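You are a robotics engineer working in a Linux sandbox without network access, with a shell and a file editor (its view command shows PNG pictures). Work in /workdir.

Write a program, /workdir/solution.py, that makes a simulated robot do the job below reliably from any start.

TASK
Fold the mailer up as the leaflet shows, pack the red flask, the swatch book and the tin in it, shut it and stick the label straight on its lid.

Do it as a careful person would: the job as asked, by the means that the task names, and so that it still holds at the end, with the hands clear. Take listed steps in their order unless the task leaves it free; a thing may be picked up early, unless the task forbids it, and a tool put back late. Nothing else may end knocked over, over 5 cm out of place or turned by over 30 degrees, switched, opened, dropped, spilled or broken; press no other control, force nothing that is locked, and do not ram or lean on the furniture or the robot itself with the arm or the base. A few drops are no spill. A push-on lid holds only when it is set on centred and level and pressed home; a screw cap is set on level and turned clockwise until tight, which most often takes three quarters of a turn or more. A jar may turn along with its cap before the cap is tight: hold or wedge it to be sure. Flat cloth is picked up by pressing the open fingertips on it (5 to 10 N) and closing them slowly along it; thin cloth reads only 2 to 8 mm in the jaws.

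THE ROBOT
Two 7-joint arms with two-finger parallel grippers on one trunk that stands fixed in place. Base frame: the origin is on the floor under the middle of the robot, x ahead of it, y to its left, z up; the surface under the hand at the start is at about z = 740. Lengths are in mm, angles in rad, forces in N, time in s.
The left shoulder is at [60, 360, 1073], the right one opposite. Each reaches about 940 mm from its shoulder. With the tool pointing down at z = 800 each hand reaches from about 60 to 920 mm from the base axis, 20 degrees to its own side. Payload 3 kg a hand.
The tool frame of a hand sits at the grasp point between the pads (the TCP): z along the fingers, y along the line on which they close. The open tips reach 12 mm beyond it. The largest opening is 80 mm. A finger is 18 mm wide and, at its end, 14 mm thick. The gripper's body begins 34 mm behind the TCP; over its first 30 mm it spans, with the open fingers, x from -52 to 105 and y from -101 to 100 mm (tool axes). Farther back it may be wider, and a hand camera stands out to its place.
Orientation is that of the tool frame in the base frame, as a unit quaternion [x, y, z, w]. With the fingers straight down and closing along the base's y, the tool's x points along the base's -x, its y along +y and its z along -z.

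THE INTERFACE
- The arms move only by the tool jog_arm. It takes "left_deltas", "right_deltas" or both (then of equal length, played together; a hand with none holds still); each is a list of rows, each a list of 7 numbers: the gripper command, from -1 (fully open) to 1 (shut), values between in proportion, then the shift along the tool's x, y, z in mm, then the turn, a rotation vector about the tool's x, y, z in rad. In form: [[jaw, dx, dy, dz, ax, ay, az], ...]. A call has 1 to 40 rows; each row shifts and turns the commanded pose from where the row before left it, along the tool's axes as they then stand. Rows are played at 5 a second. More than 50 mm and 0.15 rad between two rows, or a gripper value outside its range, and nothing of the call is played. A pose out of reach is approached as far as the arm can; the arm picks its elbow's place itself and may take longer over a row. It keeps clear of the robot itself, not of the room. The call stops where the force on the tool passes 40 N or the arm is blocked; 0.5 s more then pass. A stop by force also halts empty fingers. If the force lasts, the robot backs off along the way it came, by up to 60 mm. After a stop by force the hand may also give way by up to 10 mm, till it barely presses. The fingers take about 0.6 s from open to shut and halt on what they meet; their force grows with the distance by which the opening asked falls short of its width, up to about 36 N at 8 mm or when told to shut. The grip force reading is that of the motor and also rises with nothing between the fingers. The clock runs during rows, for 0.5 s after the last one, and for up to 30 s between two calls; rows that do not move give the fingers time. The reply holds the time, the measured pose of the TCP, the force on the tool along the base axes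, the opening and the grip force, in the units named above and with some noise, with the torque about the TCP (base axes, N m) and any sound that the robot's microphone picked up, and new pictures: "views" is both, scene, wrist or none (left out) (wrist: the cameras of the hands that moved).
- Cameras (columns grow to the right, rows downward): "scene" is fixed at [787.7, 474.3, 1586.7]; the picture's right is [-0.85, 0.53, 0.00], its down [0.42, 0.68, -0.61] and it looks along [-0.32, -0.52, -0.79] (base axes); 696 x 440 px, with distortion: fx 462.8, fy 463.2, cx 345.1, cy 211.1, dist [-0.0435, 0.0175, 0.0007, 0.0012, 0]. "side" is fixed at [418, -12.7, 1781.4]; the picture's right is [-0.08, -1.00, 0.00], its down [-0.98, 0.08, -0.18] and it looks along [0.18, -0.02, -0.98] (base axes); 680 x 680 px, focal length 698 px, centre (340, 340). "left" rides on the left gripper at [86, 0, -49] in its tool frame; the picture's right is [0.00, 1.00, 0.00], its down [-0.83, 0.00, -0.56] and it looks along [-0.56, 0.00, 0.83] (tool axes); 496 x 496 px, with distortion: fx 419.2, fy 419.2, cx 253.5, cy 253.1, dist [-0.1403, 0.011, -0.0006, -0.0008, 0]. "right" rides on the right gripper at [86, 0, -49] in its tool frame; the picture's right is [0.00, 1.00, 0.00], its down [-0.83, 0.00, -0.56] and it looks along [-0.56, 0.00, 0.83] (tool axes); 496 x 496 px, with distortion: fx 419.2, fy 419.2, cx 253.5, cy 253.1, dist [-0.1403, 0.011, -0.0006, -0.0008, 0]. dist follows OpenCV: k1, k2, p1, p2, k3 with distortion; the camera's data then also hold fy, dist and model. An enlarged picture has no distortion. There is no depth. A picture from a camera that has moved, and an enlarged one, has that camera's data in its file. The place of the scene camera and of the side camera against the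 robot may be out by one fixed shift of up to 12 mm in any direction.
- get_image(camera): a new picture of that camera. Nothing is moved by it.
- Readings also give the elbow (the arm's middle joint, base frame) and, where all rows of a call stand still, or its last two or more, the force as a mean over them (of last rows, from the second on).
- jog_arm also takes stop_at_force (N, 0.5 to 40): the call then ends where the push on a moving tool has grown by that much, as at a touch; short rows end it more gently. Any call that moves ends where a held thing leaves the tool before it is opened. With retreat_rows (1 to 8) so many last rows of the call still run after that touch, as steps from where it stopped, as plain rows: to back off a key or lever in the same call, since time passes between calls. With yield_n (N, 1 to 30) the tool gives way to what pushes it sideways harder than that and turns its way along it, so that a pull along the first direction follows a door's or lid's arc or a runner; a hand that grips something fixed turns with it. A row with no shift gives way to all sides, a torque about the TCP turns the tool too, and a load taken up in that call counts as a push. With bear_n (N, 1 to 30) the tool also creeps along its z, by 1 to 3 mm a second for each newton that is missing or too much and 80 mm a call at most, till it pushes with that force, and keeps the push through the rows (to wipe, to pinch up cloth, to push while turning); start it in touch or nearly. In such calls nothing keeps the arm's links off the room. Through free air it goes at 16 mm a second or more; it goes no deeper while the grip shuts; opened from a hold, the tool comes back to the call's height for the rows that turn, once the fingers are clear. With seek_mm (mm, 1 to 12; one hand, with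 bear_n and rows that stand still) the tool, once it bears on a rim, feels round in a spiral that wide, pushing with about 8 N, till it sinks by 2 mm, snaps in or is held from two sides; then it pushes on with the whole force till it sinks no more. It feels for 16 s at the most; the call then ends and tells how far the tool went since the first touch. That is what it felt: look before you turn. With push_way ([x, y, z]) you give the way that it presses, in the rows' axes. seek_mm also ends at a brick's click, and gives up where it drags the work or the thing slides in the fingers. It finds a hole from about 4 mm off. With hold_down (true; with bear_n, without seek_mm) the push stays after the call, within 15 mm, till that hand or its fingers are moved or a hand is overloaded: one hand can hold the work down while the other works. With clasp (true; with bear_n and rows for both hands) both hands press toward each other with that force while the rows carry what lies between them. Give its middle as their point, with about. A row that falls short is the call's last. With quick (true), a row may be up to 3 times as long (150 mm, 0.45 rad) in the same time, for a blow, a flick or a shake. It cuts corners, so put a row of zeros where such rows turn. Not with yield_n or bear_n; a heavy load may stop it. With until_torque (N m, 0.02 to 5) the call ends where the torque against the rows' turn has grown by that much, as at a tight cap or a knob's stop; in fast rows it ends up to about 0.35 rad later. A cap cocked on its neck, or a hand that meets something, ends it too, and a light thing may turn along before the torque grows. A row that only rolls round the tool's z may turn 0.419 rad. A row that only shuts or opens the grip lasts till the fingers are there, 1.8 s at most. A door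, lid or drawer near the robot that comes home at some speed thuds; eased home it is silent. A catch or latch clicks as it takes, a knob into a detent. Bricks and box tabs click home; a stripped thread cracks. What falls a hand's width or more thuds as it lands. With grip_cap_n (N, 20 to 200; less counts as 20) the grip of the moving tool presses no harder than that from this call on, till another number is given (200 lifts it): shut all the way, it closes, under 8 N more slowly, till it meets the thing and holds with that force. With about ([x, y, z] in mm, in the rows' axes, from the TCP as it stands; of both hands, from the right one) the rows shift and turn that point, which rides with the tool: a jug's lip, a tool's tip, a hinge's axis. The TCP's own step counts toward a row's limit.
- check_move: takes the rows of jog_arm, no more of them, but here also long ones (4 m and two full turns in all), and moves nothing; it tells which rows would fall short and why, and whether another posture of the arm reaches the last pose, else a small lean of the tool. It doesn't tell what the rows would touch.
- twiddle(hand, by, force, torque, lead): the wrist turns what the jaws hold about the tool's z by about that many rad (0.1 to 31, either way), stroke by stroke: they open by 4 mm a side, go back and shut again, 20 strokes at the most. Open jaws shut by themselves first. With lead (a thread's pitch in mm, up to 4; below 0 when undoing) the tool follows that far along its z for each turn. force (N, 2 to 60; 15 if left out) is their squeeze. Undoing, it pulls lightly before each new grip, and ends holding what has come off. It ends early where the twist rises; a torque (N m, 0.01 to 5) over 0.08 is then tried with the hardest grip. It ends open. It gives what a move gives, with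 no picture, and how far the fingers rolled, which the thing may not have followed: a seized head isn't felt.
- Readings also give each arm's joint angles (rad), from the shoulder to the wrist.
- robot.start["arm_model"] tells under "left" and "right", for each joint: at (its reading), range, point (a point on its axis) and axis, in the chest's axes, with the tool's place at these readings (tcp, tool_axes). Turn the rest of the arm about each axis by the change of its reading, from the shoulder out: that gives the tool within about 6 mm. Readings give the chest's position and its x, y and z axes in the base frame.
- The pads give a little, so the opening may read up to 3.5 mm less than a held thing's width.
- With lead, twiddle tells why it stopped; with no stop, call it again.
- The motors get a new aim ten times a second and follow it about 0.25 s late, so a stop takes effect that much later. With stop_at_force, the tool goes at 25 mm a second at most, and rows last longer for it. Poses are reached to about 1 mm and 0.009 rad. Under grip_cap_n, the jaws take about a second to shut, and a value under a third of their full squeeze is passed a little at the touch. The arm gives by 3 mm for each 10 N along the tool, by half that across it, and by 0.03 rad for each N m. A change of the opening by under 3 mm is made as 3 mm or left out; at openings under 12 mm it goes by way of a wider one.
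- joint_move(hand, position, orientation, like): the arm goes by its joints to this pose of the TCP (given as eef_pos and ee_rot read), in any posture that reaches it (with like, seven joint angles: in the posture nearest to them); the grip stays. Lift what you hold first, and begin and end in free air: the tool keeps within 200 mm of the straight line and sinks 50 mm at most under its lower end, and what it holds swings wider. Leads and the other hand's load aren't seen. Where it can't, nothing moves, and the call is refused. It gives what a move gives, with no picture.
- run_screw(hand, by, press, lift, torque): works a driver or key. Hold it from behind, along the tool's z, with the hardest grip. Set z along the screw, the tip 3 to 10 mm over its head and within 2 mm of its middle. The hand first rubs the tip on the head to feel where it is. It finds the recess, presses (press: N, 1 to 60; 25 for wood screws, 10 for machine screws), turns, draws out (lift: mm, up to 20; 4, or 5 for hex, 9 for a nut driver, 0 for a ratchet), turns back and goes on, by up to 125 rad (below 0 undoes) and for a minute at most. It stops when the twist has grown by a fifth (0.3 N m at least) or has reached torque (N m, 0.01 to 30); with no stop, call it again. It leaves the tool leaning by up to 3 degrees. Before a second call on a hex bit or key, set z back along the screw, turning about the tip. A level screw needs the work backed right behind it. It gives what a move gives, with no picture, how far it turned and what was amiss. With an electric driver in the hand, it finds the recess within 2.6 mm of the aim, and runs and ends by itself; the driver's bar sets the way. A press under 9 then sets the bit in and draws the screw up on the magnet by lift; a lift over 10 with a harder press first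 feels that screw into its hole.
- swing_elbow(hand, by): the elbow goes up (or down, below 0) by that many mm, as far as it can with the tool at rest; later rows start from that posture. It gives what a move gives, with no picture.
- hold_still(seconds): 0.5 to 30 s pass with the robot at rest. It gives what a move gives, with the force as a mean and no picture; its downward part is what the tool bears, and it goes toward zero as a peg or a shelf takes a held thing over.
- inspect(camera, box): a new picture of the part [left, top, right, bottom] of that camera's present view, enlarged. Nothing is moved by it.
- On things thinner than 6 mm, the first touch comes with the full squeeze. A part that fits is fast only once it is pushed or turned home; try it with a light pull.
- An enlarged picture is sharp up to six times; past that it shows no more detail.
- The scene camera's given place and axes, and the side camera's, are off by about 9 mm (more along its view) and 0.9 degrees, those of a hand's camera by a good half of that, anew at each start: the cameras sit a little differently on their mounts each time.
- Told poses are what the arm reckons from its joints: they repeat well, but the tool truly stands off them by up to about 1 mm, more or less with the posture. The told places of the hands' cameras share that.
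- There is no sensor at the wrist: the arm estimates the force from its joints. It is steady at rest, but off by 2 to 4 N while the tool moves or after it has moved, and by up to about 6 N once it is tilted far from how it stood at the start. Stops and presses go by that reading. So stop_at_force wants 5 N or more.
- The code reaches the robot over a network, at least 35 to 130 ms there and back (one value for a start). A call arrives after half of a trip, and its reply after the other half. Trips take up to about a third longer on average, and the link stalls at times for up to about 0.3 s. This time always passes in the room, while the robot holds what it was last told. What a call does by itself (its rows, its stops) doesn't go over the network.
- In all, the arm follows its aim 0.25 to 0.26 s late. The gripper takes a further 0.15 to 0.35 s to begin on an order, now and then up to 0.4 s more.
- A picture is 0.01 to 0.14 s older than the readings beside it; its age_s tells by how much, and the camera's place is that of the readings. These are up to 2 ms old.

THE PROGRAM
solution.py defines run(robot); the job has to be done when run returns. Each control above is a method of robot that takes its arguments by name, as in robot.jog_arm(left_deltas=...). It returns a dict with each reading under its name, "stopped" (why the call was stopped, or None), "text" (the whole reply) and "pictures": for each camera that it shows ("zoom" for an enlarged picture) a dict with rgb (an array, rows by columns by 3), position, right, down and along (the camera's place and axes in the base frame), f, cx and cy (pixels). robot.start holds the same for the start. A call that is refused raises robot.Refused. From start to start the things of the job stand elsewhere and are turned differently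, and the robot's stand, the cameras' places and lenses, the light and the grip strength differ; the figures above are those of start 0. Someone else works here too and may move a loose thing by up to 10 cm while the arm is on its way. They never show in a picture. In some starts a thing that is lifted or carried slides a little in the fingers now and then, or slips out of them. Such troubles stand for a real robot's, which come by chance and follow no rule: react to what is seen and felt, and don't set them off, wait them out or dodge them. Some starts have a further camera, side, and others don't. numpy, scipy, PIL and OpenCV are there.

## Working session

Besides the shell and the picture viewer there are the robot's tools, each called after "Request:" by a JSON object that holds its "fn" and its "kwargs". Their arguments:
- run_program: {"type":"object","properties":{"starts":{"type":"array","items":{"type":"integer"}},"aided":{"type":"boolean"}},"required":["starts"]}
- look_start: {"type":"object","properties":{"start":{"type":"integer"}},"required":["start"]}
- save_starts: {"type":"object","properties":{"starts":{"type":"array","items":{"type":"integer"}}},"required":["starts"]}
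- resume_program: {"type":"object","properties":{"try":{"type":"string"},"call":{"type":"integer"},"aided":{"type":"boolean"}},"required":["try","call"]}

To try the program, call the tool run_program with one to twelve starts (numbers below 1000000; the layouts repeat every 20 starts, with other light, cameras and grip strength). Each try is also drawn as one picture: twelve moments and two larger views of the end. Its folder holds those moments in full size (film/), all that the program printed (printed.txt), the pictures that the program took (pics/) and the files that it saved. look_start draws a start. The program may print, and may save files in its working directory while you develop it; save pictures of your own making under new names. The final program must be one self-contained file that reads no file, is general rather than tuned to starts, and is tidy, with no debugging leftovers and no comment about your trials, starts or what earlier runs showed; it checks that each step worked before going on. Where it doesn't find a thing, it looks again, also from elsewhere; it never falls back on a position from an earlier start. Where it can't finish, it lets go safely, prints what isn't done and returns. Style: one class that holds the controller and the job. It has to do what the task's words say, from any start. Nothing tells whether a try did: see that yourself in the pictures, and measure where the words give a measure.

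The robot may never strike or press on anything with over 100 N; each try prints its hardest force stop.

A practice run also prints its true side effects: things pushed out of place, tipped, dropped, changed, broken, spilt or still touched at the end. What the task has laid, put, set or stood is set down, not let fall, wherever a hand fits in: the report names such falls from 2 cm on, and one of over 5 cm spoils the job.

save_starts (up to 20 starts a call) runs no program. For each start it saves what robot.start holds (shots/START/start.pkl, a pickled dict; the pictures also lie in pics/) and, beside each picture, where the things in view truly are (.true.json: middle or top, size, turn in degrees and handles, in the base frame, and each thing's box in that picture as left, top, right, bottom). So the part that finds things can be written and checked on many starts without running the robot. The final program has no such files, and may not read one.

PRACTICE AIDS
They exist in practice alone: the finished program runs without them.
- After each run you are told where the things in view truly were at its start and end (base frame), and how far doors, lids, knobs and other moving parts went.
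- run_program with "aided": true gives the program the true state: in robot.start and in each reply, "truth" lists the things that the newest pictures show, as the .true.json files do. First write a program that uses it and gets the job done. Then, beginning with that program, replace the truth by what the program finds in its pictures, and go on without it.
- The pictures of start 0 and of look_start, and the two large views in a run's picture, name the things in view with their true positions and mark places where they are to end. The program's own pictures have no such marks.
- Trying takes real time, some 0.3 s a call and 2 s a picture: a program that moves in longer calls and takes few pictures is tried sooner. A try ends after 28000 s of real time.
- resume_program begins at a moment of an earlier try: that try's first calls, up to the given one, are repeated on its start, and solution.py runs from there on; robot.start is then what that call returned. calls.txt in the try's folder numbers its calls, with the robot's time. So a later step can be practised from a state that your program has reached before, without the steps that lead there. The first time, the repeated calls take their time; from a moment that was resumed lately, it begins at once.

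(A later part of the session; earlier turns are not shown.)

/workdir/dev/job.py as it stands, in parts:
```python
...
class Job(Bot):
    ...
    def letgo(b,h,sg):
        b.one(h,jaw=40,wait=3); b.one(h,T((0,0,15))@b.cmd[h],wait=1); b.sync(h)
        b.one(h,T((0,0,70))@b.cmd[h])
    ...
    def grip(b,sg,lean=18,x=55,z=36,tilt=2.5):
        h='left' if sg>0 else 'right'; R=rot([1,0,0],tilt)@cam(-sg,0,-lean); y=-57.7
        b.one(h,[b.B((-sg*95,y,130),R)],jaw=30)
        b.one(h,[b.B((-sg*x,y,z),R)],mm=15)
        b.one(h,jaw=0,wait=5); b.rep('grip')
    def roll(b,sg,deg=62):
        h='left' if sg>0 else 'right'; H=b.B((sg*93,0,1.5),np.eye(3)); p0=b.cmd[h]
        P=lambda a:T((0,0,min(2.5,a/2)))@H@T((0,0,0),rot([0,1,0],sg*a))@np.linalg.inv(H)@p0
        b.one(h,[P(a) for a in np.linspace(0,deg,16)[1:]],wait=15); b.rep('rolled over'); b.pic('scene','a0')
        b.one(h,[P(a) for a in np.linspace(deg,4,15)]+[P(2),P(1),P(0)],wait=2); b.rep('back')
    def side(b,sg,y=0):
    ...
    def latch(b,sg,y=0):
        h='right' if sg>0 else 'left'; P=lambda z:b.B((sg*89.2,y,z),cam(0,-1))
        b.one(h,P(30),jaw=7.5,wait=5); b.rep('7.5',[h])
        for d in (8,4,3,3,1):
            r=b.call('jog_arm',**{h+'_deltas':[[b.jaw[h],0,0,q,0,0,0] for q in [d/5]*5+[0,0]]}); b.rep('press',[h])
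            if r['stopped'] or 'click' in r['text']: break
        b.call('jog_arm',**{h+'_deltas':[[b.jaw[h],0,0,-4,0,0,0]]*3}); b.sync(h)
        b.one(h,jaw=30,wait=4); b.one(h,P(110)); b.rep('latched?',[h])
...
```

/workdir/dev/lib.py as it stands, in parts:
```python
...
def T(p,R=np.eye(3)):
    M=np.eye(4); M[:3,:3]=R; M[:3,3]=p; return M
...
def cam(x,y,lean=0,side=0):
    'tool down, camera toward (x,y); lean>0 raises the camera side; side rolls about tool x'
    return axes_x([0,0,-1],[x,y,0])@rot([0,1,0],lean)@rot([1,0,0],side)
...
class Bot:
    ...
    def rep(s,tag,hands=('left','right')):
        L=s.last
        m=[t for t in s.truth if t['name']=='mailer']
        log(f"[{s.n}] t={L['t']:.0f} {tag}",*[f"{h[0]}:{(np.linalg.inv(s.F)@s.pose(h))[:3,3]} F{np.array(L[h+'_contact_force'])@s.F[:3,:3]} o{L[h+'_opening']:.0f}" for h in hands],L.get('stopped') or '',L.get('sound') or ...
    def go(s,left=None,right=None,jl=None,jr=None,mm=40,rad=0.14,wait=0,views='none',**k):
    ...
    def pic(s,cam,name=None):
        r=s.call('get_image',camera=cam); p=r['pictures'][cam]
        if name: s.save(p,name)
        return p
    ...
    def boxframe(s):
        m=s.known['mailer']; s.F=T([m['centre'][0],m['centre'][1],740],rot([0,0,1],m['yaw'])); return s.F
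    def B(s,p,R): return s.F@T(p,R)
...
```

```bash
cd /workdir; ls; cat solution.py; cat dev/lib.py
```

```text
dev
pics
runs
shots
solution.py
start0
tmp
import sys,os; sys.path.insert(0,'/workdir/dev')
from job import *
@job
def run(b):
    b.boxframe(); B=b.B; b.jaw['left']=1
    b.go(right=B((150,-70,150),cam(1,-1))); b.grip(-1)
    b.letgo('left',1); b.go(left=[B((-200,-80,200),cam(-1,-1)),B((-330,-40,300),cam(0,-1))])
    b.roll(-1); b.go(right=T((0,0,-3))@b.cmd['right'],mm=1)
    b.pic('scene'); b.boxframe()
    b.side(-1); b.latch(-1); b.pic('scene','a1')
import numpy as np, cv2, pickle, json, time
from scipy.spatial.transform import Rotation as Rot
np.set_printoptions(precision=1,suppress=True,linewidth=200)
A=lambda *v: np.array(v,float)
def unit(v):
    v=np.asarray(v,float); return v/np.linalg.norm(v)
def rot(axis,deg): return Rot.from_rotvec(unit(axis)*np.radians(deg)).as_matrix()
def T(p,R=np.eye(3)):
    M=np.eye(4); M[:3,:3]=R; M[:3,3]=p; return M
def axes(z,y):
    z=unit(z); y=np.asarray(y,float); y=unit(y-z*(y@z)); return np.column_stack([np.cross(y,z),y,z])
def axes_x(z,x):
    z=unit(z); x=np.asarray(x,float); x=unit(x-z*(x@z)); return np.column_stack([x,np.cross(z,x),z])
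S=lambda a:np.sin(np.radians(a)); C=lambda a:np.cos(np.radians(a))
DOWN=axes([0,0,-1],[0,1,0])
LOG=open('log.txt','a')
def log(*a):
    print(*a,file=LOG,flush=True)
def jawcmd(mm): return float(np.clip(1-mm/40,-1,1))
class Abort(Exception): pass
def cam(x,y,lean=0,side=0):
    'tool down, camera toward (x,y); lean>0 raises the camera side; side rolls about tool x'
    return axes_x([0,0,-1],[x,y,0])@rot([0,1,0],lean)@rot([1,0,0],side)
def exp(f):
    def run(robot):
        b=Bot(robot)
        try: f(b)
        except Abort:
            b.pic('scene','zz_scene')
    return run
def line(a,b,mm):
    n=max(1,int(np.ceil(np.linalg.norm(a[:3,3]-b[:3,3])/mm))); rv=Rot.from_matrix(a[:3,:3].T@b[:3,:3]).as_rotvec()
    return [T(a[:3,3]+(b[:3,3]-a[:3,3])*i/n,a[:3,:3]@Rot.from_rotvec(rv*i/n).as_matrix()) for i in range(1,n+1)]
class Bot:
    strict=True; verbose=False; F=np.eye(4)
    def __init__(s,robot):
        s.r=robot; s.last=dict(robot.start); s.n=0
        s.cmd={h:s.pose(h) for h in('left','right')}
        s.jaw={h:(1.0 if s.last[h+'_finger_force']>10 else jawcmd(s.last[h+'_opening'])) for h in('left','right')}
        s.truth=robot.start.get('truth',[]); s.known={t['name']:t for t in s.truth}
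    def pose(s,h): return T(s.last[h+'_eef_pos'],Rot.from_quat(s.last[h+'_ee_rot']).as_matrix())
    def call(s,name,**k):
        r=getattr(s.r,name)(**k); s.n+=1
        s.last.update(r)
        for l in r.get('text','').split('\n'):
            if any(w in l for w in('sound','click','thud','heard')): log('  ~',l[:150])
        if r.get('stopped'): log(f'  !! call {s.n}',r['stopped'][:200]); s.last['stopped']=None
        if r.get('truth'):
            s.truth=r['truth']; s.known.update({t['name']:t for t in s.truth})
        if s.verbose: s.rep('.'+name)
        return r
    def angles(s):
        return ' '.join(''.join(w[0] for w in t['name'].split()[1:])+'=%.0f'%t['now'] for t in sorted(s.truth,key=lambda t:t['name']) if 'now' in t and abs(t['now'])>=1)
    def rep(s,tag,hands=('left','right')):
        L=s.last
        m=[t for t in s.truth if t['name']=='mailer']
        log(f"[{s.n}] t={L['t']:.0f} {tag}",*[f"{h[0]}:{(np.linalg.inv(s.F)@s.pose(h))[:3,3]} F{np.array(L[h+'_contact_force'])@s.F[:3,:3]} o{L[h+'_opening']:.0f}" for h in hands],L.get('stopped') or '',L.get('sound') or '','|',s.angles(),(m[0]['centre'],m[0]['yaw'],m[0]['tilt']) if m else '')
    def go(s,left=None,right=None,jl=None,jr=None,mm=40,rad=0.14,wait=0,views='none',**k):
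        "left/right: pose or list of poses (or (pose,jaw mm))"
        paths={h:(p if isinstance(p,list) else [p]) for h,p in(('left',left),('right',right)) if p is not None}
        for h,j in(('left',jl),('right',jr)):
            if j is not None:
                s.jaw[h]=jawcmd(j); paths.setdefault(h,[s.cmd[h]])
        n=max(len(p) for p in paths.values())
        rows={h:[] for h in paths}; cur={h:s.cmd[h] for h in paths}
        for i in range(n):
            tg={};m=1
            for h,p in paths.items():
                w=p[min(i,len(p)-1)]; j=s.jaw[h]
                if isinstance(w,tuple): w,j=w[0],jawcmd(w[1])
                d=w[:3,3]-cur[h][:3,3]; rv=Rot.from_matrix(cur[h][:3,:3].T@w[:3,:3]).as_rotvec()
                tg[h]=(w,j,d,rv); m=max(m,int(np.ceil(np.linalg.norm(d)/mm-1e-6)),int(np.ceil(np.linalg.norm(rv)/rad-1e-6)))
            for h,(w,j,d,rv) in tg.items():
                R=cur[h][:3,:3]; j0=s.jaw[h]
                for q in range(m):
                    rows[h].append([float(j0+(j-j0)*(q+1)/m),*map(float,R.T@d/m),*map(float,rv/m)]); R=R@Rot.from_rotvec(rv/m).as_matrix()
                cur[h]=w; s.jaw[h]=j
        for h in rows: rows[h]+=[[s.jaw[h],0,0,0,0,0,0]]*wait
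        N=len(next(iter(rows.values())))
        for i in range(0,N,40):
            r=s.call('jog_arm',**{h+'_deltas':v[i:i+40] for h,v in rows.items()},views=views if i+40>=N else 'none',**k)
            if r['stopped']: break
        for h in rows:
            e=np.linalg.norm(s.pose(h)[:3,3]-cur[h][:3,3])
            if e>10 and not r['stopped'] and 'bear_n' not in k: log('  ?? off',h,round(e,1),[l for l in r['text'].split('\n') if not l.startswith(('left_','right_','chest','t:'))])
            s.cmd[h]=s.pose(h) if (e>10 or r['stopped'] or 'bear_n' in k or 'yield_n' in k) else cur[h]
            if r['stopped'] and 'left the tool' in r['stopped']: return s.go(**{g:(cur[g],(1-s.jaw[g])*40) for g in rows},mm=3,rad=.06,wait=wait)
            if s.strict and (e>10 and 'bear_n' not in k or r['stopped']) and 'stop_at_force' not in k: s.rep('ABORT'); raise Abort()
        return r
    def hold(s,h,n=12):
        s.one(h,s.cmd[h],wait=5,bear_n=min(n,6))
        return s.one(h,s.cmd[h],wait=3,bear_n=n,hold_down=True)
    def one(s,h,path=None,jaw=None,**k): return s.go(**{h:path,'j'+h[0]:jaw},**k)
    def pic(s,cam,name=None):
        r=s.call('get_image',camera=cam); p=r['pictures'][cam]
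        if name: s.save(p,name)
        return p
    def save(s,p,name):
        cv2.imwrite(name+'.png',p['rgb'][:,:,::-1]); pickle.dump(p,open(name+'.pkl','wb'))
    def zoom(s,cam,pt,half_mm,name=None):
        c=s.r.start['pictures'].get(cam) if cam in('side','scene') and cam in s.r.start.get('pictures',{}) else s.pic(cam)
        (u,v),=project(c,[pt]); d=(np.array(pt)-c['position'])@c['along']; w=half_mm*c['f']/d
        H,W=c['rgb'].shape[:2]
        box=[int(max(0,u-w)),int(max(0,v-w)),int(min(W,u+w)),int(min(H,v+w))]
        p=s.call('inspect',camera=cam,box=box)['pictures']['zoom']
        if name: s.save(p,name)
        return p
    def boxframe(s):
        m=s.known['mailer']; s.F=T([m['centre'][0],m['centre'][1],740],rot([0,0,1],m['yaw'])); return s.F
    def B(s,p,R): return s.F@T(p,R)
def project(c,P):
    P=np.asarray(P,float)-c['position']; z=P@c['along']; x=P@c['right']/z; y=P@c['down']/z
    if c.get('dist') is not None:
        k1,k2,p1,p2,k3=c['dist']; r2=x*x+y*y; g=1+r2*(k1+r2*(k2+r2*k3))
        x,y=x*g+2*p1*x*y+p2*(r2+2*x*x),y*g+p1*(r2+2*y*y)+2*p2*x*y
    return np.stack([c['cx']+c['f']*x,c['cy']+c.get('fy',c['f'])*y],-1)
def rectify(c,F,x0,x1,y0,y1,z,s=2):
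    X,Y=np.meshgrid(np.arange(x0,x1,1/s),np.arange(y1,y0,-1/s))
    P=np.stack([X,Y,X*0+z],-1)@F[:3,:3].T+F[:3,3]; uv=project(c,P).astype('float32')
    return cv2.remap(c['rgb'],uv[...,0],uv[...,1],cv2.INTER_CUBIC)
def lookpose(target,direction,dist,right):
    "tool pose whose camera looks at target along direction"
    a=unit(direction); r=np.asarray(right,float); r=unit(r-a*(r@a)); d=np.cross(a,r)
    C=np.column_stack([r,d,a]); Ct=np.column_stack([[0,1,0],unit([-.8265,0,-.563]),unit([-.563,0,.8265])])
    R=C@Ct.T
    return T(np.asarray(target)-a*dist-R@A(86,0,-49),R)
```

```bash
cd /workdir; cat dev/job.py; cat dev/L; cat dev/arm.py
```

```text
import sys,os; sys.path.insert(0,'/workdir/dev')
from lib import *
VAR=int(os.getcwd().split('start')[-1])//20 if 'start' in os.getcwd() else 0
def chain(ang,s,L=(55,109.5,48),p=(56.5,1.5)):
    p=A(*p); a=0
    for l,d in zip(L,ang):
        a+=d; u=A(C(a),S(a))
        if s<=l+1e-6: return p+u*s,a
        p=p+u*l; s-=l
    return p,a
def interp(K,n):
    K=np.array(K,float); return [K[i]+(K[i+1]-K[i])*j/n[i] for i in range(len(K)-1) for j in range(1,n[i]+1)]
OTHER={'left':'right','right':'left'}
class Job(Bot):
    def front(b):
        B=b.B; RL=cam(1,0); RR=cam(0,1,-30); x=28; yh=46
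        L=lambda y,z:B((x,y-54,z),RL)
        P=lambda a,r:L(-56.5-r*C(a),12.7+r*S(a))
        b.go(right=B((x,yh,70),RR),left=L(-118,70),jl=80,jr=80)
        b.go(right=B((x,yh,23),RR),left=L(-118,18),mm=15)
        b.go(right=B((x,yh,10.3),RR),left=P(0,59),mm=2,wait=2); b.rep('hold')
        b.go(left=P(0,53.5),mm=1.5,wait=1)
        b.go(left=[P(a,53.5) for a in np.arange(2.5,53,2.5)],wait=5); b.rep('50',['left'])
        b.go(left=[P(a,53.5) for a in range(48,24,-4)]+[P(20,57),P(16,62)],wait=1); b.rep('off',['left'])
        b.go(left=[L(-114,12.7+8),L(-108,12.7+8)]+[P(a,np.interp(a,[12,45,90],[51,46,41])) for a in range(15,91,5)],wait=2); b.rep('90',['left'])
        b.go(left=[P(a,41) for a in range(95,141,5)],wait=2); b.rep('140')
        b.call('hold_still',seconds=8)
        b.go(left=[P(a,41) for a in range(130,79,-10)]+[L(-100,54),L(-110,90)],wait=2); b.rep('off',['left'])
        b.go(right=B((x,yh,40),RR),mm=10)
    def back(b,peak=155,dwell=12):
        B=b.B; F=b.F; R1=cam(1,0); RH=cam(0,-1,-24); yh=-36
        def edge(ang,pre,sag):
            p,a=chain(ang,212.5); return B((0,p[0]+1.5*S(a)+14-pre,p[1]-0.8-sag+12),R1)
        def corner(y,h,lean=20):
            R=cam(0,1,-lean); return B(A(0,y,h)-R@A(-7,0,12),R)
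        def polar(r,a,u=18): return corner(56.5+r*C(a)-u*S(20),1.5+r*S(a)-u*C(20))
        def P3(a): return corner(56.5+45*C(a)+1.5*S(a),1.5+45*S(a)-1.5*C(a),np.interp(a,[90,160],[28,24]))
        b.go(right=[B((28,100,90),cam(0,1)),B((0,290,70),R1)],left=B((0,-110,110),cam(1,-1)),jr=0)
        b.go(left=[B((0,-25,100),RH),B((0,-15,50),RH),B((0,-15,30),RH)])
        b.go(left=B((0,yh,23),RH),right=B((0,290,18),R1),mm=10)
        b.go(left=B((0,yh,9.5),RH),right=[B((0,288,12.7),R1)],mm=2,wait=2); b.rep('hold')
        b.go(right=edge((0,0,0),1.2,0),mm=1.5,wait=1)
        P1=[edge(k[:3],k[3],k[4]) for k in interp([(0,0,0,1.2,0),(4,4,1.4,1.5,0),(7,8,3,2,0),(7,38,5,1.5,0),(3,16,2,1.5,0)],[6,3,8,4])]
        b.go(right=P1[:17],wait=2); b.rep(f'P1',['right'])
        b.go(right=P1[17:]+[B((0,295,55),R1)],wait=2); b.rep(f'P1 off',['right'])
        P15=[polar(222,6),polar(214,6)]+[polar(np.interp(a,[6,25,60,90,105],[210,209,206,200,198]),a) for a in (8,10,13,16,20,25,30,36,42,48,54,60,66,72,78,84,90,96,102)]
        b.go(right=[B((0,300,45),cam(0,1,-20))]+P15,wait=2); b.rep(f'P15',['right'])
        b.go(right=[polar(198,a) for a in range(96,40,-8)]+[corner(240,110),corner(240,30,28)]); b.rep(f'P15 off',['right'])
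        b.go(right=[corner(y,h,28) for y,h in((190,12),(136,10),(115,27),(88,41),(68,46))],mm=15); b.rep('P2',['right'])
        b.go(right=[P3(a) for a in np.linspace(85,peak,18)],wait=2); b.rep('P3')
        b.call('hold_still',seconds=dwell); b.pic('scene','a2'); b.rep('dwell')
        b.go(right=[P3(x) for x in range(140,79,-10)]+[corner(150,46,28),corner(220,60,28)],wait=3); b.rep('off')
        b.go(left=B((0,yh,30),RH),mm=10)
        b.go(left=[B((0,-15,32),RH),B((0,-20,70),RH),B((0,-60,120),RH)],right=corner(260,200,0)); b.rep('clear')
    def tuckpose(b,bw,l,tf=0,s=24,x=0):
        p,a=chain((bw,l,tf),164.5+s); return b.B((x,p[0],p[1]),rot([1,0,0],a-90)@cam(1,0))
    def relid(b,peak=25):
        P=b.tuckpose
        b.go(right=[T((0,0,60))@P(83,-5,0,80),P(83,-12,0,70)],jr=60); b.go(right=P(83,-12),mm=20); b.go(jr=0,wait=5); b.rep('grip')
        b.go(right=[P(*k) for k in interp([(83,-12,0),(103,0,8)],[6])],wait=2); b.rep('taut')
        b.go(right=[P(*k) for k in interp([(103,0,8),(84,peak,4)],[6])],wait=2); b.rep('bent')
        b.call('hold_still',seconds=5); b.rep('dwell')
        b.go(right=[P(*k) for k in interp([(84,peak,4),(86,8,0)],[4])],wait=1)
        b.go(jr=60,wait=4); b.rep('open')
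        b.go(right=P(88,3,0,100)); b.rep('up')
    def grip_front(b,sg,lean=12):
        "sg=+1: the left hand holds at -X so that the right hand can work at +X"
        h='left' if sg>0 else 'right'; R=cam(-sg,0,-lean)
        b.one(h,[b.B((-sg*85,-59,120),R)],jaw=40)
        b.one(h,[b.B((-sg*60,-59,33),R)],mm=15)
        b.one(h,b.B((-sg*60,-56.5,33),R),jaw=0,wait=5); b.rep('grip')
    def sync(b,h): b.cmd[h]=b.pose(h)
    def letgo(b,h,sg):
        b.one(h,jaw=40,wait=3); b.one(h,T((0,0,15))@b.cmd[h],wait=1); b.sync(h)
        b.one(h,T((0,0,70))@b.cmd[h])
    def fin(b,sg,c,w=80,fwd=0,out=0):
        "pose of the working hand (camera to the front) with the middle of its inner fingertip at c"
        R=rot([0,1,0],sg*out)@cam(0,-1,-fwd)
        return b.B(A(sg*c[0],c[1],c[2])-R@A(0,sg*(w/2+7),12),R)
    def earpose(b,sg,t,a,gap=0,r=None,z=29,wall=90):
        r=r or np.interp(a,[0,40,70],[42,42,37])
        fwd=30*(t>0); out=np.interp(a,[10,70],[12,0])*(t>0)
        u=A(C(a),-t*S(a),0); n=A(S(a),t*C(a),0)
        ext=9*abs(C(a))+12*S(a)+fwd/3*max(0,C(a))
        c=A(90.5,t*(56.5+42*C(wall)),z)+r*u+(1.5+ext+gap)*n
        return b.fin(sg,c,80,fwd,out)
    def ear(b,sg,t,wall,peak=140,dwell=8):
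        h='right' if sg>0 else 'left'; E=lambda a,**k:b.earpose(sg,t,a,wall=wall,**k)
        up=T((0,0,50)); r0=66 if t>0 else 42
        b.one(h,[up@E(0,gap=6,r=r0),E(0,gap=6,r=r0)],jaw=80,mm=30)
        b.one(h,[E(0,gap=6)]+[E(a) for a in np.linspace(0,peak,21)],mm=10,wait=2); b.rep(f'ear{t} peak')
        b.call('hold_still',seconds=dwell)
        b.one(h,[E(a) for a in np.linspace(peak,65,7)]+[E(65,gap=12),up@E(65,gap=12)],wait=1); b.rep(f'ear{t} off',[h])
    def grip(b,sg,lean=18,x=55,z=36,tilt=2.5):
        h='left' if sg>0 else 'right'; R=rot([1,0,0],tilt)@cam(-sg,0,-lean); y=-57.7
        b.one(h,[b.B((-sg*95,y,130),R)],jaw=30)
        b.one(h,[b.B((-sg*x,y,z),R)],mm=15)
        b.one(h,jaw=0,wait=5); b.rep('grip')
    def roll(b,sg,deg=62):
        h='left' if sg>0 else 'right'; H=b.B((sg*93,0,1.5),np.eye(3)); p0=b.cmd[h]
        P=lambda a:T((0,0,min(2.5,a/2)))@H@T((0,0,0),rot([0,1,0],sg*a))@np.linalg.inv(H)@p0
        b.one(h,[P(a) for a in np.linspace(0,deg,16)[1:]],wait=15); b.rep('rolled over'); b.pic('scene','a0')
        b.one(h,[P(a) for a in np.linspace(deg,4,15)]+[P(2),P(1),P(0)],wait=2); b.rep('back')
    def side(b,sg,y=0):
        h='right' if sg>0 else 'left'; w=56
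        CH=((55,7,53),(93.2,1.5))
        def edge(al,pre,t):
            p,a=chain((al,0,0),115,*CH); c=p+1.5*A(S(a),-C(a))+(7+3-pre)*A(C(t),-S(t))-18*A(S(t),C(t))
            return b.fin(sg,(c[0],y,c[1]),0,0,t)
        def face(al,t1,t2,r,w,t,k=7):
            p,a=chain((al,t1,t2),62+r,*CH); c=p+1.5*A(S(a),-C(a))+k*A(C(t),-S(t))
            return b.fin(sg,(c[0],y,c[1]),w,0,t),w
        def G(x,z,w,t):
            "outer pad corner at (x,z)"
            c=A(x,z)-(w+7)*A(C(t),-S(t)); return b.fin(sg,(c[0],y,c[1]),w,0,t),w
        b.one(h,[b.fin(sg,(235,y,130),0),edge(22,-14,15)],jaw=0,mm=25)
        b.one(h,[edge(*k) for k in interp([(22,-14,15),(24,2,18),(40,3,22),(70,3,22)],[4,5,7])],wait=1); b.rep('e2',[h])
        b.one(h,[face(*k) for k in interp([(70,3,3,35,0,22),(90,8,6,35,20,22),(90,25,8,35,w,22)],[5,6])],mm=8,wait=2); b.rep('up',[h])
        b.one(h,[face(*k) for k in interp([(90,25,8,35,w,22),(90,58,8,38,w,22)],[6])],mm=8,wait=2); b.rep('t66',[h])
        for k in [(102,46,w,22),(98,36,48,20),(96,34,42,8),(96,31,34,0),(95.5,25,24,0),(95,18,20,0)]:
            b.one(h,[G(*k)],mm=3,rad=.06,wait=1)
        b.rep('rolled',[h])
    def latch(b,sg,y=0):
        h='right' if sg>0 else 'left'; P=lambda z:b.B((sg*89.2,y,z),cam(0,-1))
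        b.one(h,P(30),jaw=7.5,wait=5); b.rep('7.5',[h])
        for d in (8,4,3,3,1):
            r=b.call('jog_arm',**{h+'_deltas':[[b.jaw[h],0,0,q,0,0,0] for q in [d/5]*5+[0,0]]}); b.rep('press',[h])
            if r['stopped'] or 'click' in r['text']: break
        b.call('jog_arm',**{h+'_deltas':[[b.jaw[h],0,0,-4,0,0,0]]*3}); b.sync(h)
        b.one(h,jaw=30,wait=4); b.one(h,P(110)); b.rep('latched?',[h])
    def flat(b,sg,c,tilt=82,at=(-9.3,0,2)):
        "hand lying level, coming from side sg, camera up"
        R=axes_x([-sg*S(tilt),0,-C(tilt)],[-sg*C(tilt),0,S(tilt)])
        return b.B(A(sg*c[0],c[1],c[2])-R@A(*at),R)
    def square(b,sg):
        h='right' if sg>0 else 'left'; F=lambda z,x=95:b.flat(sg,(x,0,z))
        b.one(h,[b.flat(sg,(150,-20,140),40),F(110,150)],jaw=80); b.one(h,F(70,130),wait=1); b.sync(h); b.one(h,[F(66),F(60)],mm=10,wait=1); b.rep('over')
        for z,w in [(58,80),(56.5,74),(55,68),(53.5,62),(52,56),(50,50),(48,47)]:
            b.one(h,[(F(z),w)],wait=2); b.rep(f'{z} {w}',[h])
def job(f):
    def run(robot):
        b=Job(robot)
        try: f(b)
        except Abort: b.pic('scene','zz_scene')
    return run
#!/bin/bash
d=$(ls -d /workdir/runs/* | tail -1); echo $d; cat $d/log.txt | cut -c1-${1:-400}; grep -A30 Traceback $d/printed.txt | tail -8
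import sys; sys.path.insert(0,'/workdir/dev')
import pickle,numpy as np
from scipy.spatial.transform import Rotation as Rot
AM=pickle.load(open('/workdir/shots/0/start.pkl','rb'))['arm_model']; CH=np.array([0,0,1073.])
def rodr(a,t):
    K=np.array([[0,-a[2],a[1]],[a[2],0,-a[0]],[-a[1],a[0],0]]); return np.eye(3)+np.sin(t)*K+(1-np.cos(t))*K@K
class Arm:
    def __init__(s,h):
        m=AM[h]; s.h=h; s.q0=np.array(m['at']); s.P=np.array(m['point'])+CH; s.A=np.array(m['axis']); s.A/=np.linalg.norm(s.A,axis=1)[:,None]
        s.rng=np.array(m['range']); s.M=np.eye(4); s.M[:3,:3]=Rot.from_matrix(np.array(m['tool_axes']).T).as_matrix(); s.M[:3,3]=np.array(m['tcp'])+CH
        P,Ax=s.P,s.A; sg=1 if h=='right' else -1
        side=Ax[5]*sg; f=Ax[4]*sg; up=np.array([0,0,1.]); W=P[4]; top=P[6]+up*107
        s.caps=[(2,P[0],P[2],62),(3,P[3]-Ax[3]*45,P[3]+Ax[3]*45,60),(4,W-f*384,W-f*230,56),(4,W-f*220+side*30,W+side*80,50),
                (5,W,top,50),(5,top+up*5,P[6]+up*50,46),(6,P[6]+up*50,P[6]+up*20,44)]
        t=lambda *p:(s.M@np.array([*p,1.]))[:3]
        s.caps+=[(6,t(0,-72,-62),t(0,72,-62),31),(6,t(88,0,-49),t(30,0,-90),18),(6,t(0,0,-125),t(0,-65*1,-125),28),(6,t(0,0,-125),t(0,65*1,-125),22),(6,t(0,0,0),t(0,0,-40),14)]
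    def chain(s,q):
        G=np.eye(4); out=[]; ax=[]; pt=[]
        for i in range(7):
            ax.append(G[:3,:3]@s.A[i]); pt.append(G[:3,:3]@s.P[i]+G[:3,3])
            E=np.eye(4); E[:3,:3]=rodr(s.A[i],q[i]-s.q0[i]); E[:3,3]=s.P[i]-E[:3,:3]@s.P[i]; G=G@E; out.append(G)
        return out,np.array(ax),np.array(pt)
    def fk(s,q): return s.chain(q)[0][-1]@s.M
    def step(s,q,Tg,n=6,pull=0.0):
        for _ in range(n):
            G,ax,pt=s.chain(q); Tc=G[-1]@s.M
            e=np.r_[(Tg[:3,3]-Tc[:3,3])/1000,Rot.from_matrix(Tg[:3,:3]@Tc[:3,:3].T).as_rotvec()*.3]
            J=np.vstack([np.cross(ax,Tc[:3,3]-pt).T/1000,ax.T*.3]); w=np.ones(7)
            for _ in range(3):
                Jw=J*w; Ji=Jw.T@np.linalg.inv(Jw@Jw.T+1e-5*np.eye(6)); d=w*(Ji@e)
                if pull: d+=w*((np.eye(7)-Ji@Jw)@(pull*(s.q0-q)*[1,1,1,1,1,1,0]))
                bad=((q+d<s.rng[:,0])|(q+d>s.rng[:,1]))&(w>0)
                if not bad.any(): break
                w[bad]=0
            d*=min(1,.3/np.abs(d).max()) if np.abs(d).max()>0 else 1
            q=np.clip(q+d,s.rng[:,0],s.rng[:,1])
        return q
    def go(s,q,Tg,pull=0.02):
        T0=s.fk(q); rv=Rot.from_matrix(T0[:3,:3].T@Tg[:3,:3]).as_rotvec(); d=Tg[:3,3]-T0[:3,3]
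        n=int(max(np.linalg.norm(d)/50,np.linalg.norm(rv)/.2))+1
        for i in range(1,n+1):
            Ti=np.eye(4); Ti[:3,:3]=T0[:3,:3]@Rot.from_rotvec(rv*i/n).as_matrix(); Ti[:3,3]=T0[:3,3]+d*i/n; q=s.step(q,Ti,2,pull)
        q=s.step(q,Tg,3); Tc=s.fk(q)
        return q,np.linalg.norm(Tc[:3,3]-Tg[:3,3])+100*np.linalg.norm(Rot.from_matrix(Tg[:3,:3]@Tc[:3,:3].T).as_rotvec())
    def balls(s,q):
        G=s.chain(q)[0]; out=[]
        for k,(i,a,b,r) in enumerate(s.caps):
            for u in np.linspace(0,1,int(np.linalg.norm(a-b)/15)+2): out.append([*(G[i][:3,:3]@(a+(b-a)*u)+G[i][:3,3]),r,k])
        return np.array(out)
    def margin(s,q): m=np.minimum(q-s.rng[:,0],s.rng[:,1]-q); return round(float(m.min()),2),int(m.argmin())+1
NAMES='upper elbow fore bar wrist wrist2 flange palm cam bump cable finger'.split()
ARM={h:Arm(h) for h in('left','right')}
def gap(ql,qr):
    a=ARM['left'].balls(ql); b=ARM['right'].balls(qr)
    D=np.linalg.norm(a[:,None,:3]-b[None,:,:3],axis=2)-a[:,None,3]-b[None,:,3]; i,j=np.unravel_index(D.argmin(),D.shape)
    return round(float(D.min())),NAMES[int(a[i,4])],NAMES[int(b[j,4])]
def low(h,q):
    a=ARM[h].balls(q); a=a[a[:,4]<7]; return round(float((a[:,2]-a[:,3]).min()-740))
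def solve(h,Tg,via=None):
    a=ARM[h]; q=a.q0
    for v in (via or []): q,_=a.go(q,v)
    return a.go(q,Tg)
```

```bash
cd /workdir; cat dev/model.py | head -80; ls runs | tail -5; ls runs/064_start18 runs/064_start18/pics | head -40
```

```text
import sys; sys.path.insert(0,'/workdir/dev')
import numpy as np, cv2
from scipy.spatial.transform import Rotation as Rot
def rect(x0,x1,y0,y1): return [(x0,y0),(x1,y0),(x1,y1),(x0,y1)]
# name: parent, hinge point, outward direction, outline
PAN={'floor':(None,None,None,rect(-93,93,-56.5,56.5)),
 'front':('floor',(0,-56.5),(0,-1),rect(-90.5,90.5,-111.5,-56.5)),
 'back':('floor',(0,56.5),(0,1),rect(-90.5,90.5,56.5,111.5)),
 'lid':('back',(0,111.5),(0,1),rect(-82.5,82.5,111.5,221)),
 'tuck':('lid',(0,221),(0,1),[(-77.5,221),(77.5,221),(77.5,251),(72.2,263.7),(59.5,269),(-59.5,269),(-72.2,263.7),(-77.5,251)])}
for s,n in((1,'R'),(-1,'L')):
    m=lambda P,t=1:[(s*x,t*y) for x,y in P]
    ear=[(90.5,59),(143,59),(143,93),(118,108),(90.5,110)]
    PAN['wing'+n]=('lid',(s*82.5,0),(s,0),m([(82.5,114),(95,118),(108,127),(120,146),(128,163),(128,199),(82.5,214)]))
    PAN['fear'+n]=('front',(s*90.5,0),(s,0),m(ear,-1)); PAN['bear'+n]=('back',(s*90.5,0),(s,0),m(ear))
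    PAN['outer'+n]=('floor',(s*93,0),(s,0),m(rect(93,148,-58,58)))
    PAN['top'+n]=('outer'+n,(s*148,0),(s,0),m(rect(148,155,-55,55)))
    PAN['inner'+n]=('top'+n,(s*155,0),(s,0),m([(155,-54),(208,-50.5),(208,50.5),(155,54)]))
def frames(ang):
    G={}
    for n,(p,h,d,_) in PAN.items():
        if p is None: G[n]=np.eye(4); continue
        M=np.eye(4); M[:3,:3]=Rot.from_rotvec(np.radians(ang.get(n,0))*np.array([d[1],-d[0],0.])).as_matrix(); c=np.array([*h,1.5]); M[:3,3]=c-M[:3,:3]@c
        G[n]=G[p]@M
    return G
def _cloud(P,st=3):
    P=np.array(P,float); lo,hi=P.min(0),P.max(0)
    g=np.array([(x,y) for x in np.arange(lo[0],hi[0],st) for y in np.arange(lo[1],hi[1],st) if cv2.pointPolygonTest(P.astype('float32'),(float(x),float(y)),False)>=0])
    e=np.vstack([np.linspace(a,b,int(np.linalg.norm(a-b)/1.5)+2) for a,b in zip(P,np.roll(P,-1,0))])
    g=np.vstack([g,e]); return np.c_[g,np.full(len(g),1.5)]
CL={n:_cloud(v[3]) for n,v in PAN.items()}
def clouds(ang):
    G=frames(ang); return {n:CL[n]@G[n][:3,:3].T+G[n][:3,3] for n in PAN}
def sbox(P,lo,hi):
    d=np.maximum(np.array(lo)-P,P-np.array(hi)); return np.linalg.norm(np.maximum(d,0),axis=1)+np.minimum(d.max(1),0)
BOX={'palm':((-20,-101,-100),(20,101,-35)),'neck':((-30,-60,-100),(30,60,-65)),'small':((-52,-16,-82),(-30,16,-47)),'cam':((72,-13,-82),(105,13,-50)),'mount':((30,-6,-98),(80,6,-70)),'flange':((-42,-42,-260),(42,42,-100)),'bump':((-22,-88,-140),(22,88,-105))}
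def hand(P,w):
    out={n:sbox(P,*b) for n,b in BOX.items()}
    for s,n in((1,'f+'),(-1,'f-')):
        y=s*P[:,1]-w/2; th=np.interp(P[:,2],[-24,12],[26,14])
        d=np.stack([np.abs(P[:,0])-np.interp(P[:,2],[-24,12],[10.5,9]),np.maximum(-y,y-th),np.maximum(P[:,2]-12,-34-P[:,2])],1)
        out[n]=np.linalg.norm(np.maximum(d,0),axis=1)+np.minimum(d.max(1),0)
    return out
def handpts(w):
    pts={}
    B=dict(BOX); B['f+']=((-9,w/2,-34),(9,w/2+14,12)); B['f-']=((-9,-w/2-14,-34),(9,-w/2,12))
    for n,(lo,hi) in B.items():
        g=np.stack(np.meshgrid(*[np.linspace(a,b,int((b-a)/7)+2) for a,b in zip(lo,hi)]),-1).reshape(-1,3)
        pts[n]=g[((g==lo)|(g==hi)).any(1)]
    return pts
def near(Th,w,ang,lim=8,other=None):
    "parts of a hand at Th (box frame) that come within lim of a panel face, the table or the other hand"
    Ti=np.linalg.inv(Th); out=[]
    cl={n:(P,1.5) for n,P in clouds(ang).items()}
    if other: cl.update({'O'+n:(P@other[0][:3,:3].T+other[0][:3,3],0) for n,P in handpts(other[1]).items()})
    for n,(P,t) in cl.items():
        for k,d in hand(P@Ti[:3,:3].T+Ti[:3,3],w).items():
            if d.min()-t<lim: out.append((round(d.min()-t),k,n))
    for k,P in handpts(w).items():
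        z=(P@Th[:3,:3].T+Th[:3,3])[:,2].min()
        if z<lim: out.append((round(z),k,'table'))
    return ' '.join(f'{k}/{n}:{d}' for d,k,n in sorted(out))
061_start18
062_start18
063_start18
064_start18
065_start18
runs/064_start18:
calls.txt
film
film.png
log.txt
pics
printed.txt
solution.py

runs/064_start18/pics:
133_scene.json
133_scene.png
134_left.json
134_left.png
134_scene.json
134_scene.png
135_scene.json
135_scene.png
136_right.json
136_right.png
136_scene.json
136_scene.png
137_scene.json
137_scene.png
138_right.json
138_right.png
138_scene.json
138_scene.png
139_scene.json
139_scene.png
140_right.json
140_right.png
140_scene.json
140_scene.png
141_scene.json
141_scene.png
142_right.json
142_right.png
142_scene.json
142_scene.png
```

View /workdir/start0/pics/000_scene.png

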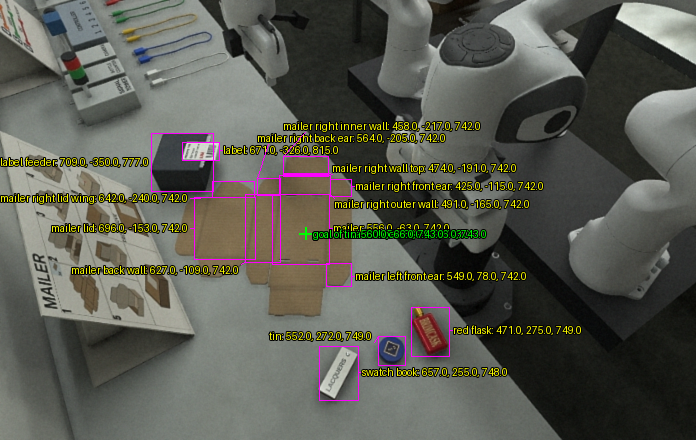

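```bash
cd /workdir; cat > solution.py <<'E'
import sys,os; sys.path.insert(0,'/workdir/dev')
from job import *
@job
def run(b):
    b.boxframe(); B=b.B; b.jaw['left']=1
    b.letgo('left',1); b.go(left=[B((-200,-80,200),cam(-1,-0.2)),B((-330,-40,300),cam(0,-1))])
    b.pic('scene'); b.boxframe(); b.rep('free')
    b.go(right=B((150,-70,150),cam(1,-1))); b.grip(-1)
    b.roll(-1); b.go(right=T((0,0,-3))@b.cmd['right'],mm=1)
    b.pic('scene'); b.boxframe(); b.rep('held')
    b.side(-1); b.latch(-1); b.pic('scene','a1'); b.rep('end')
E
```

```text
(no output)
```

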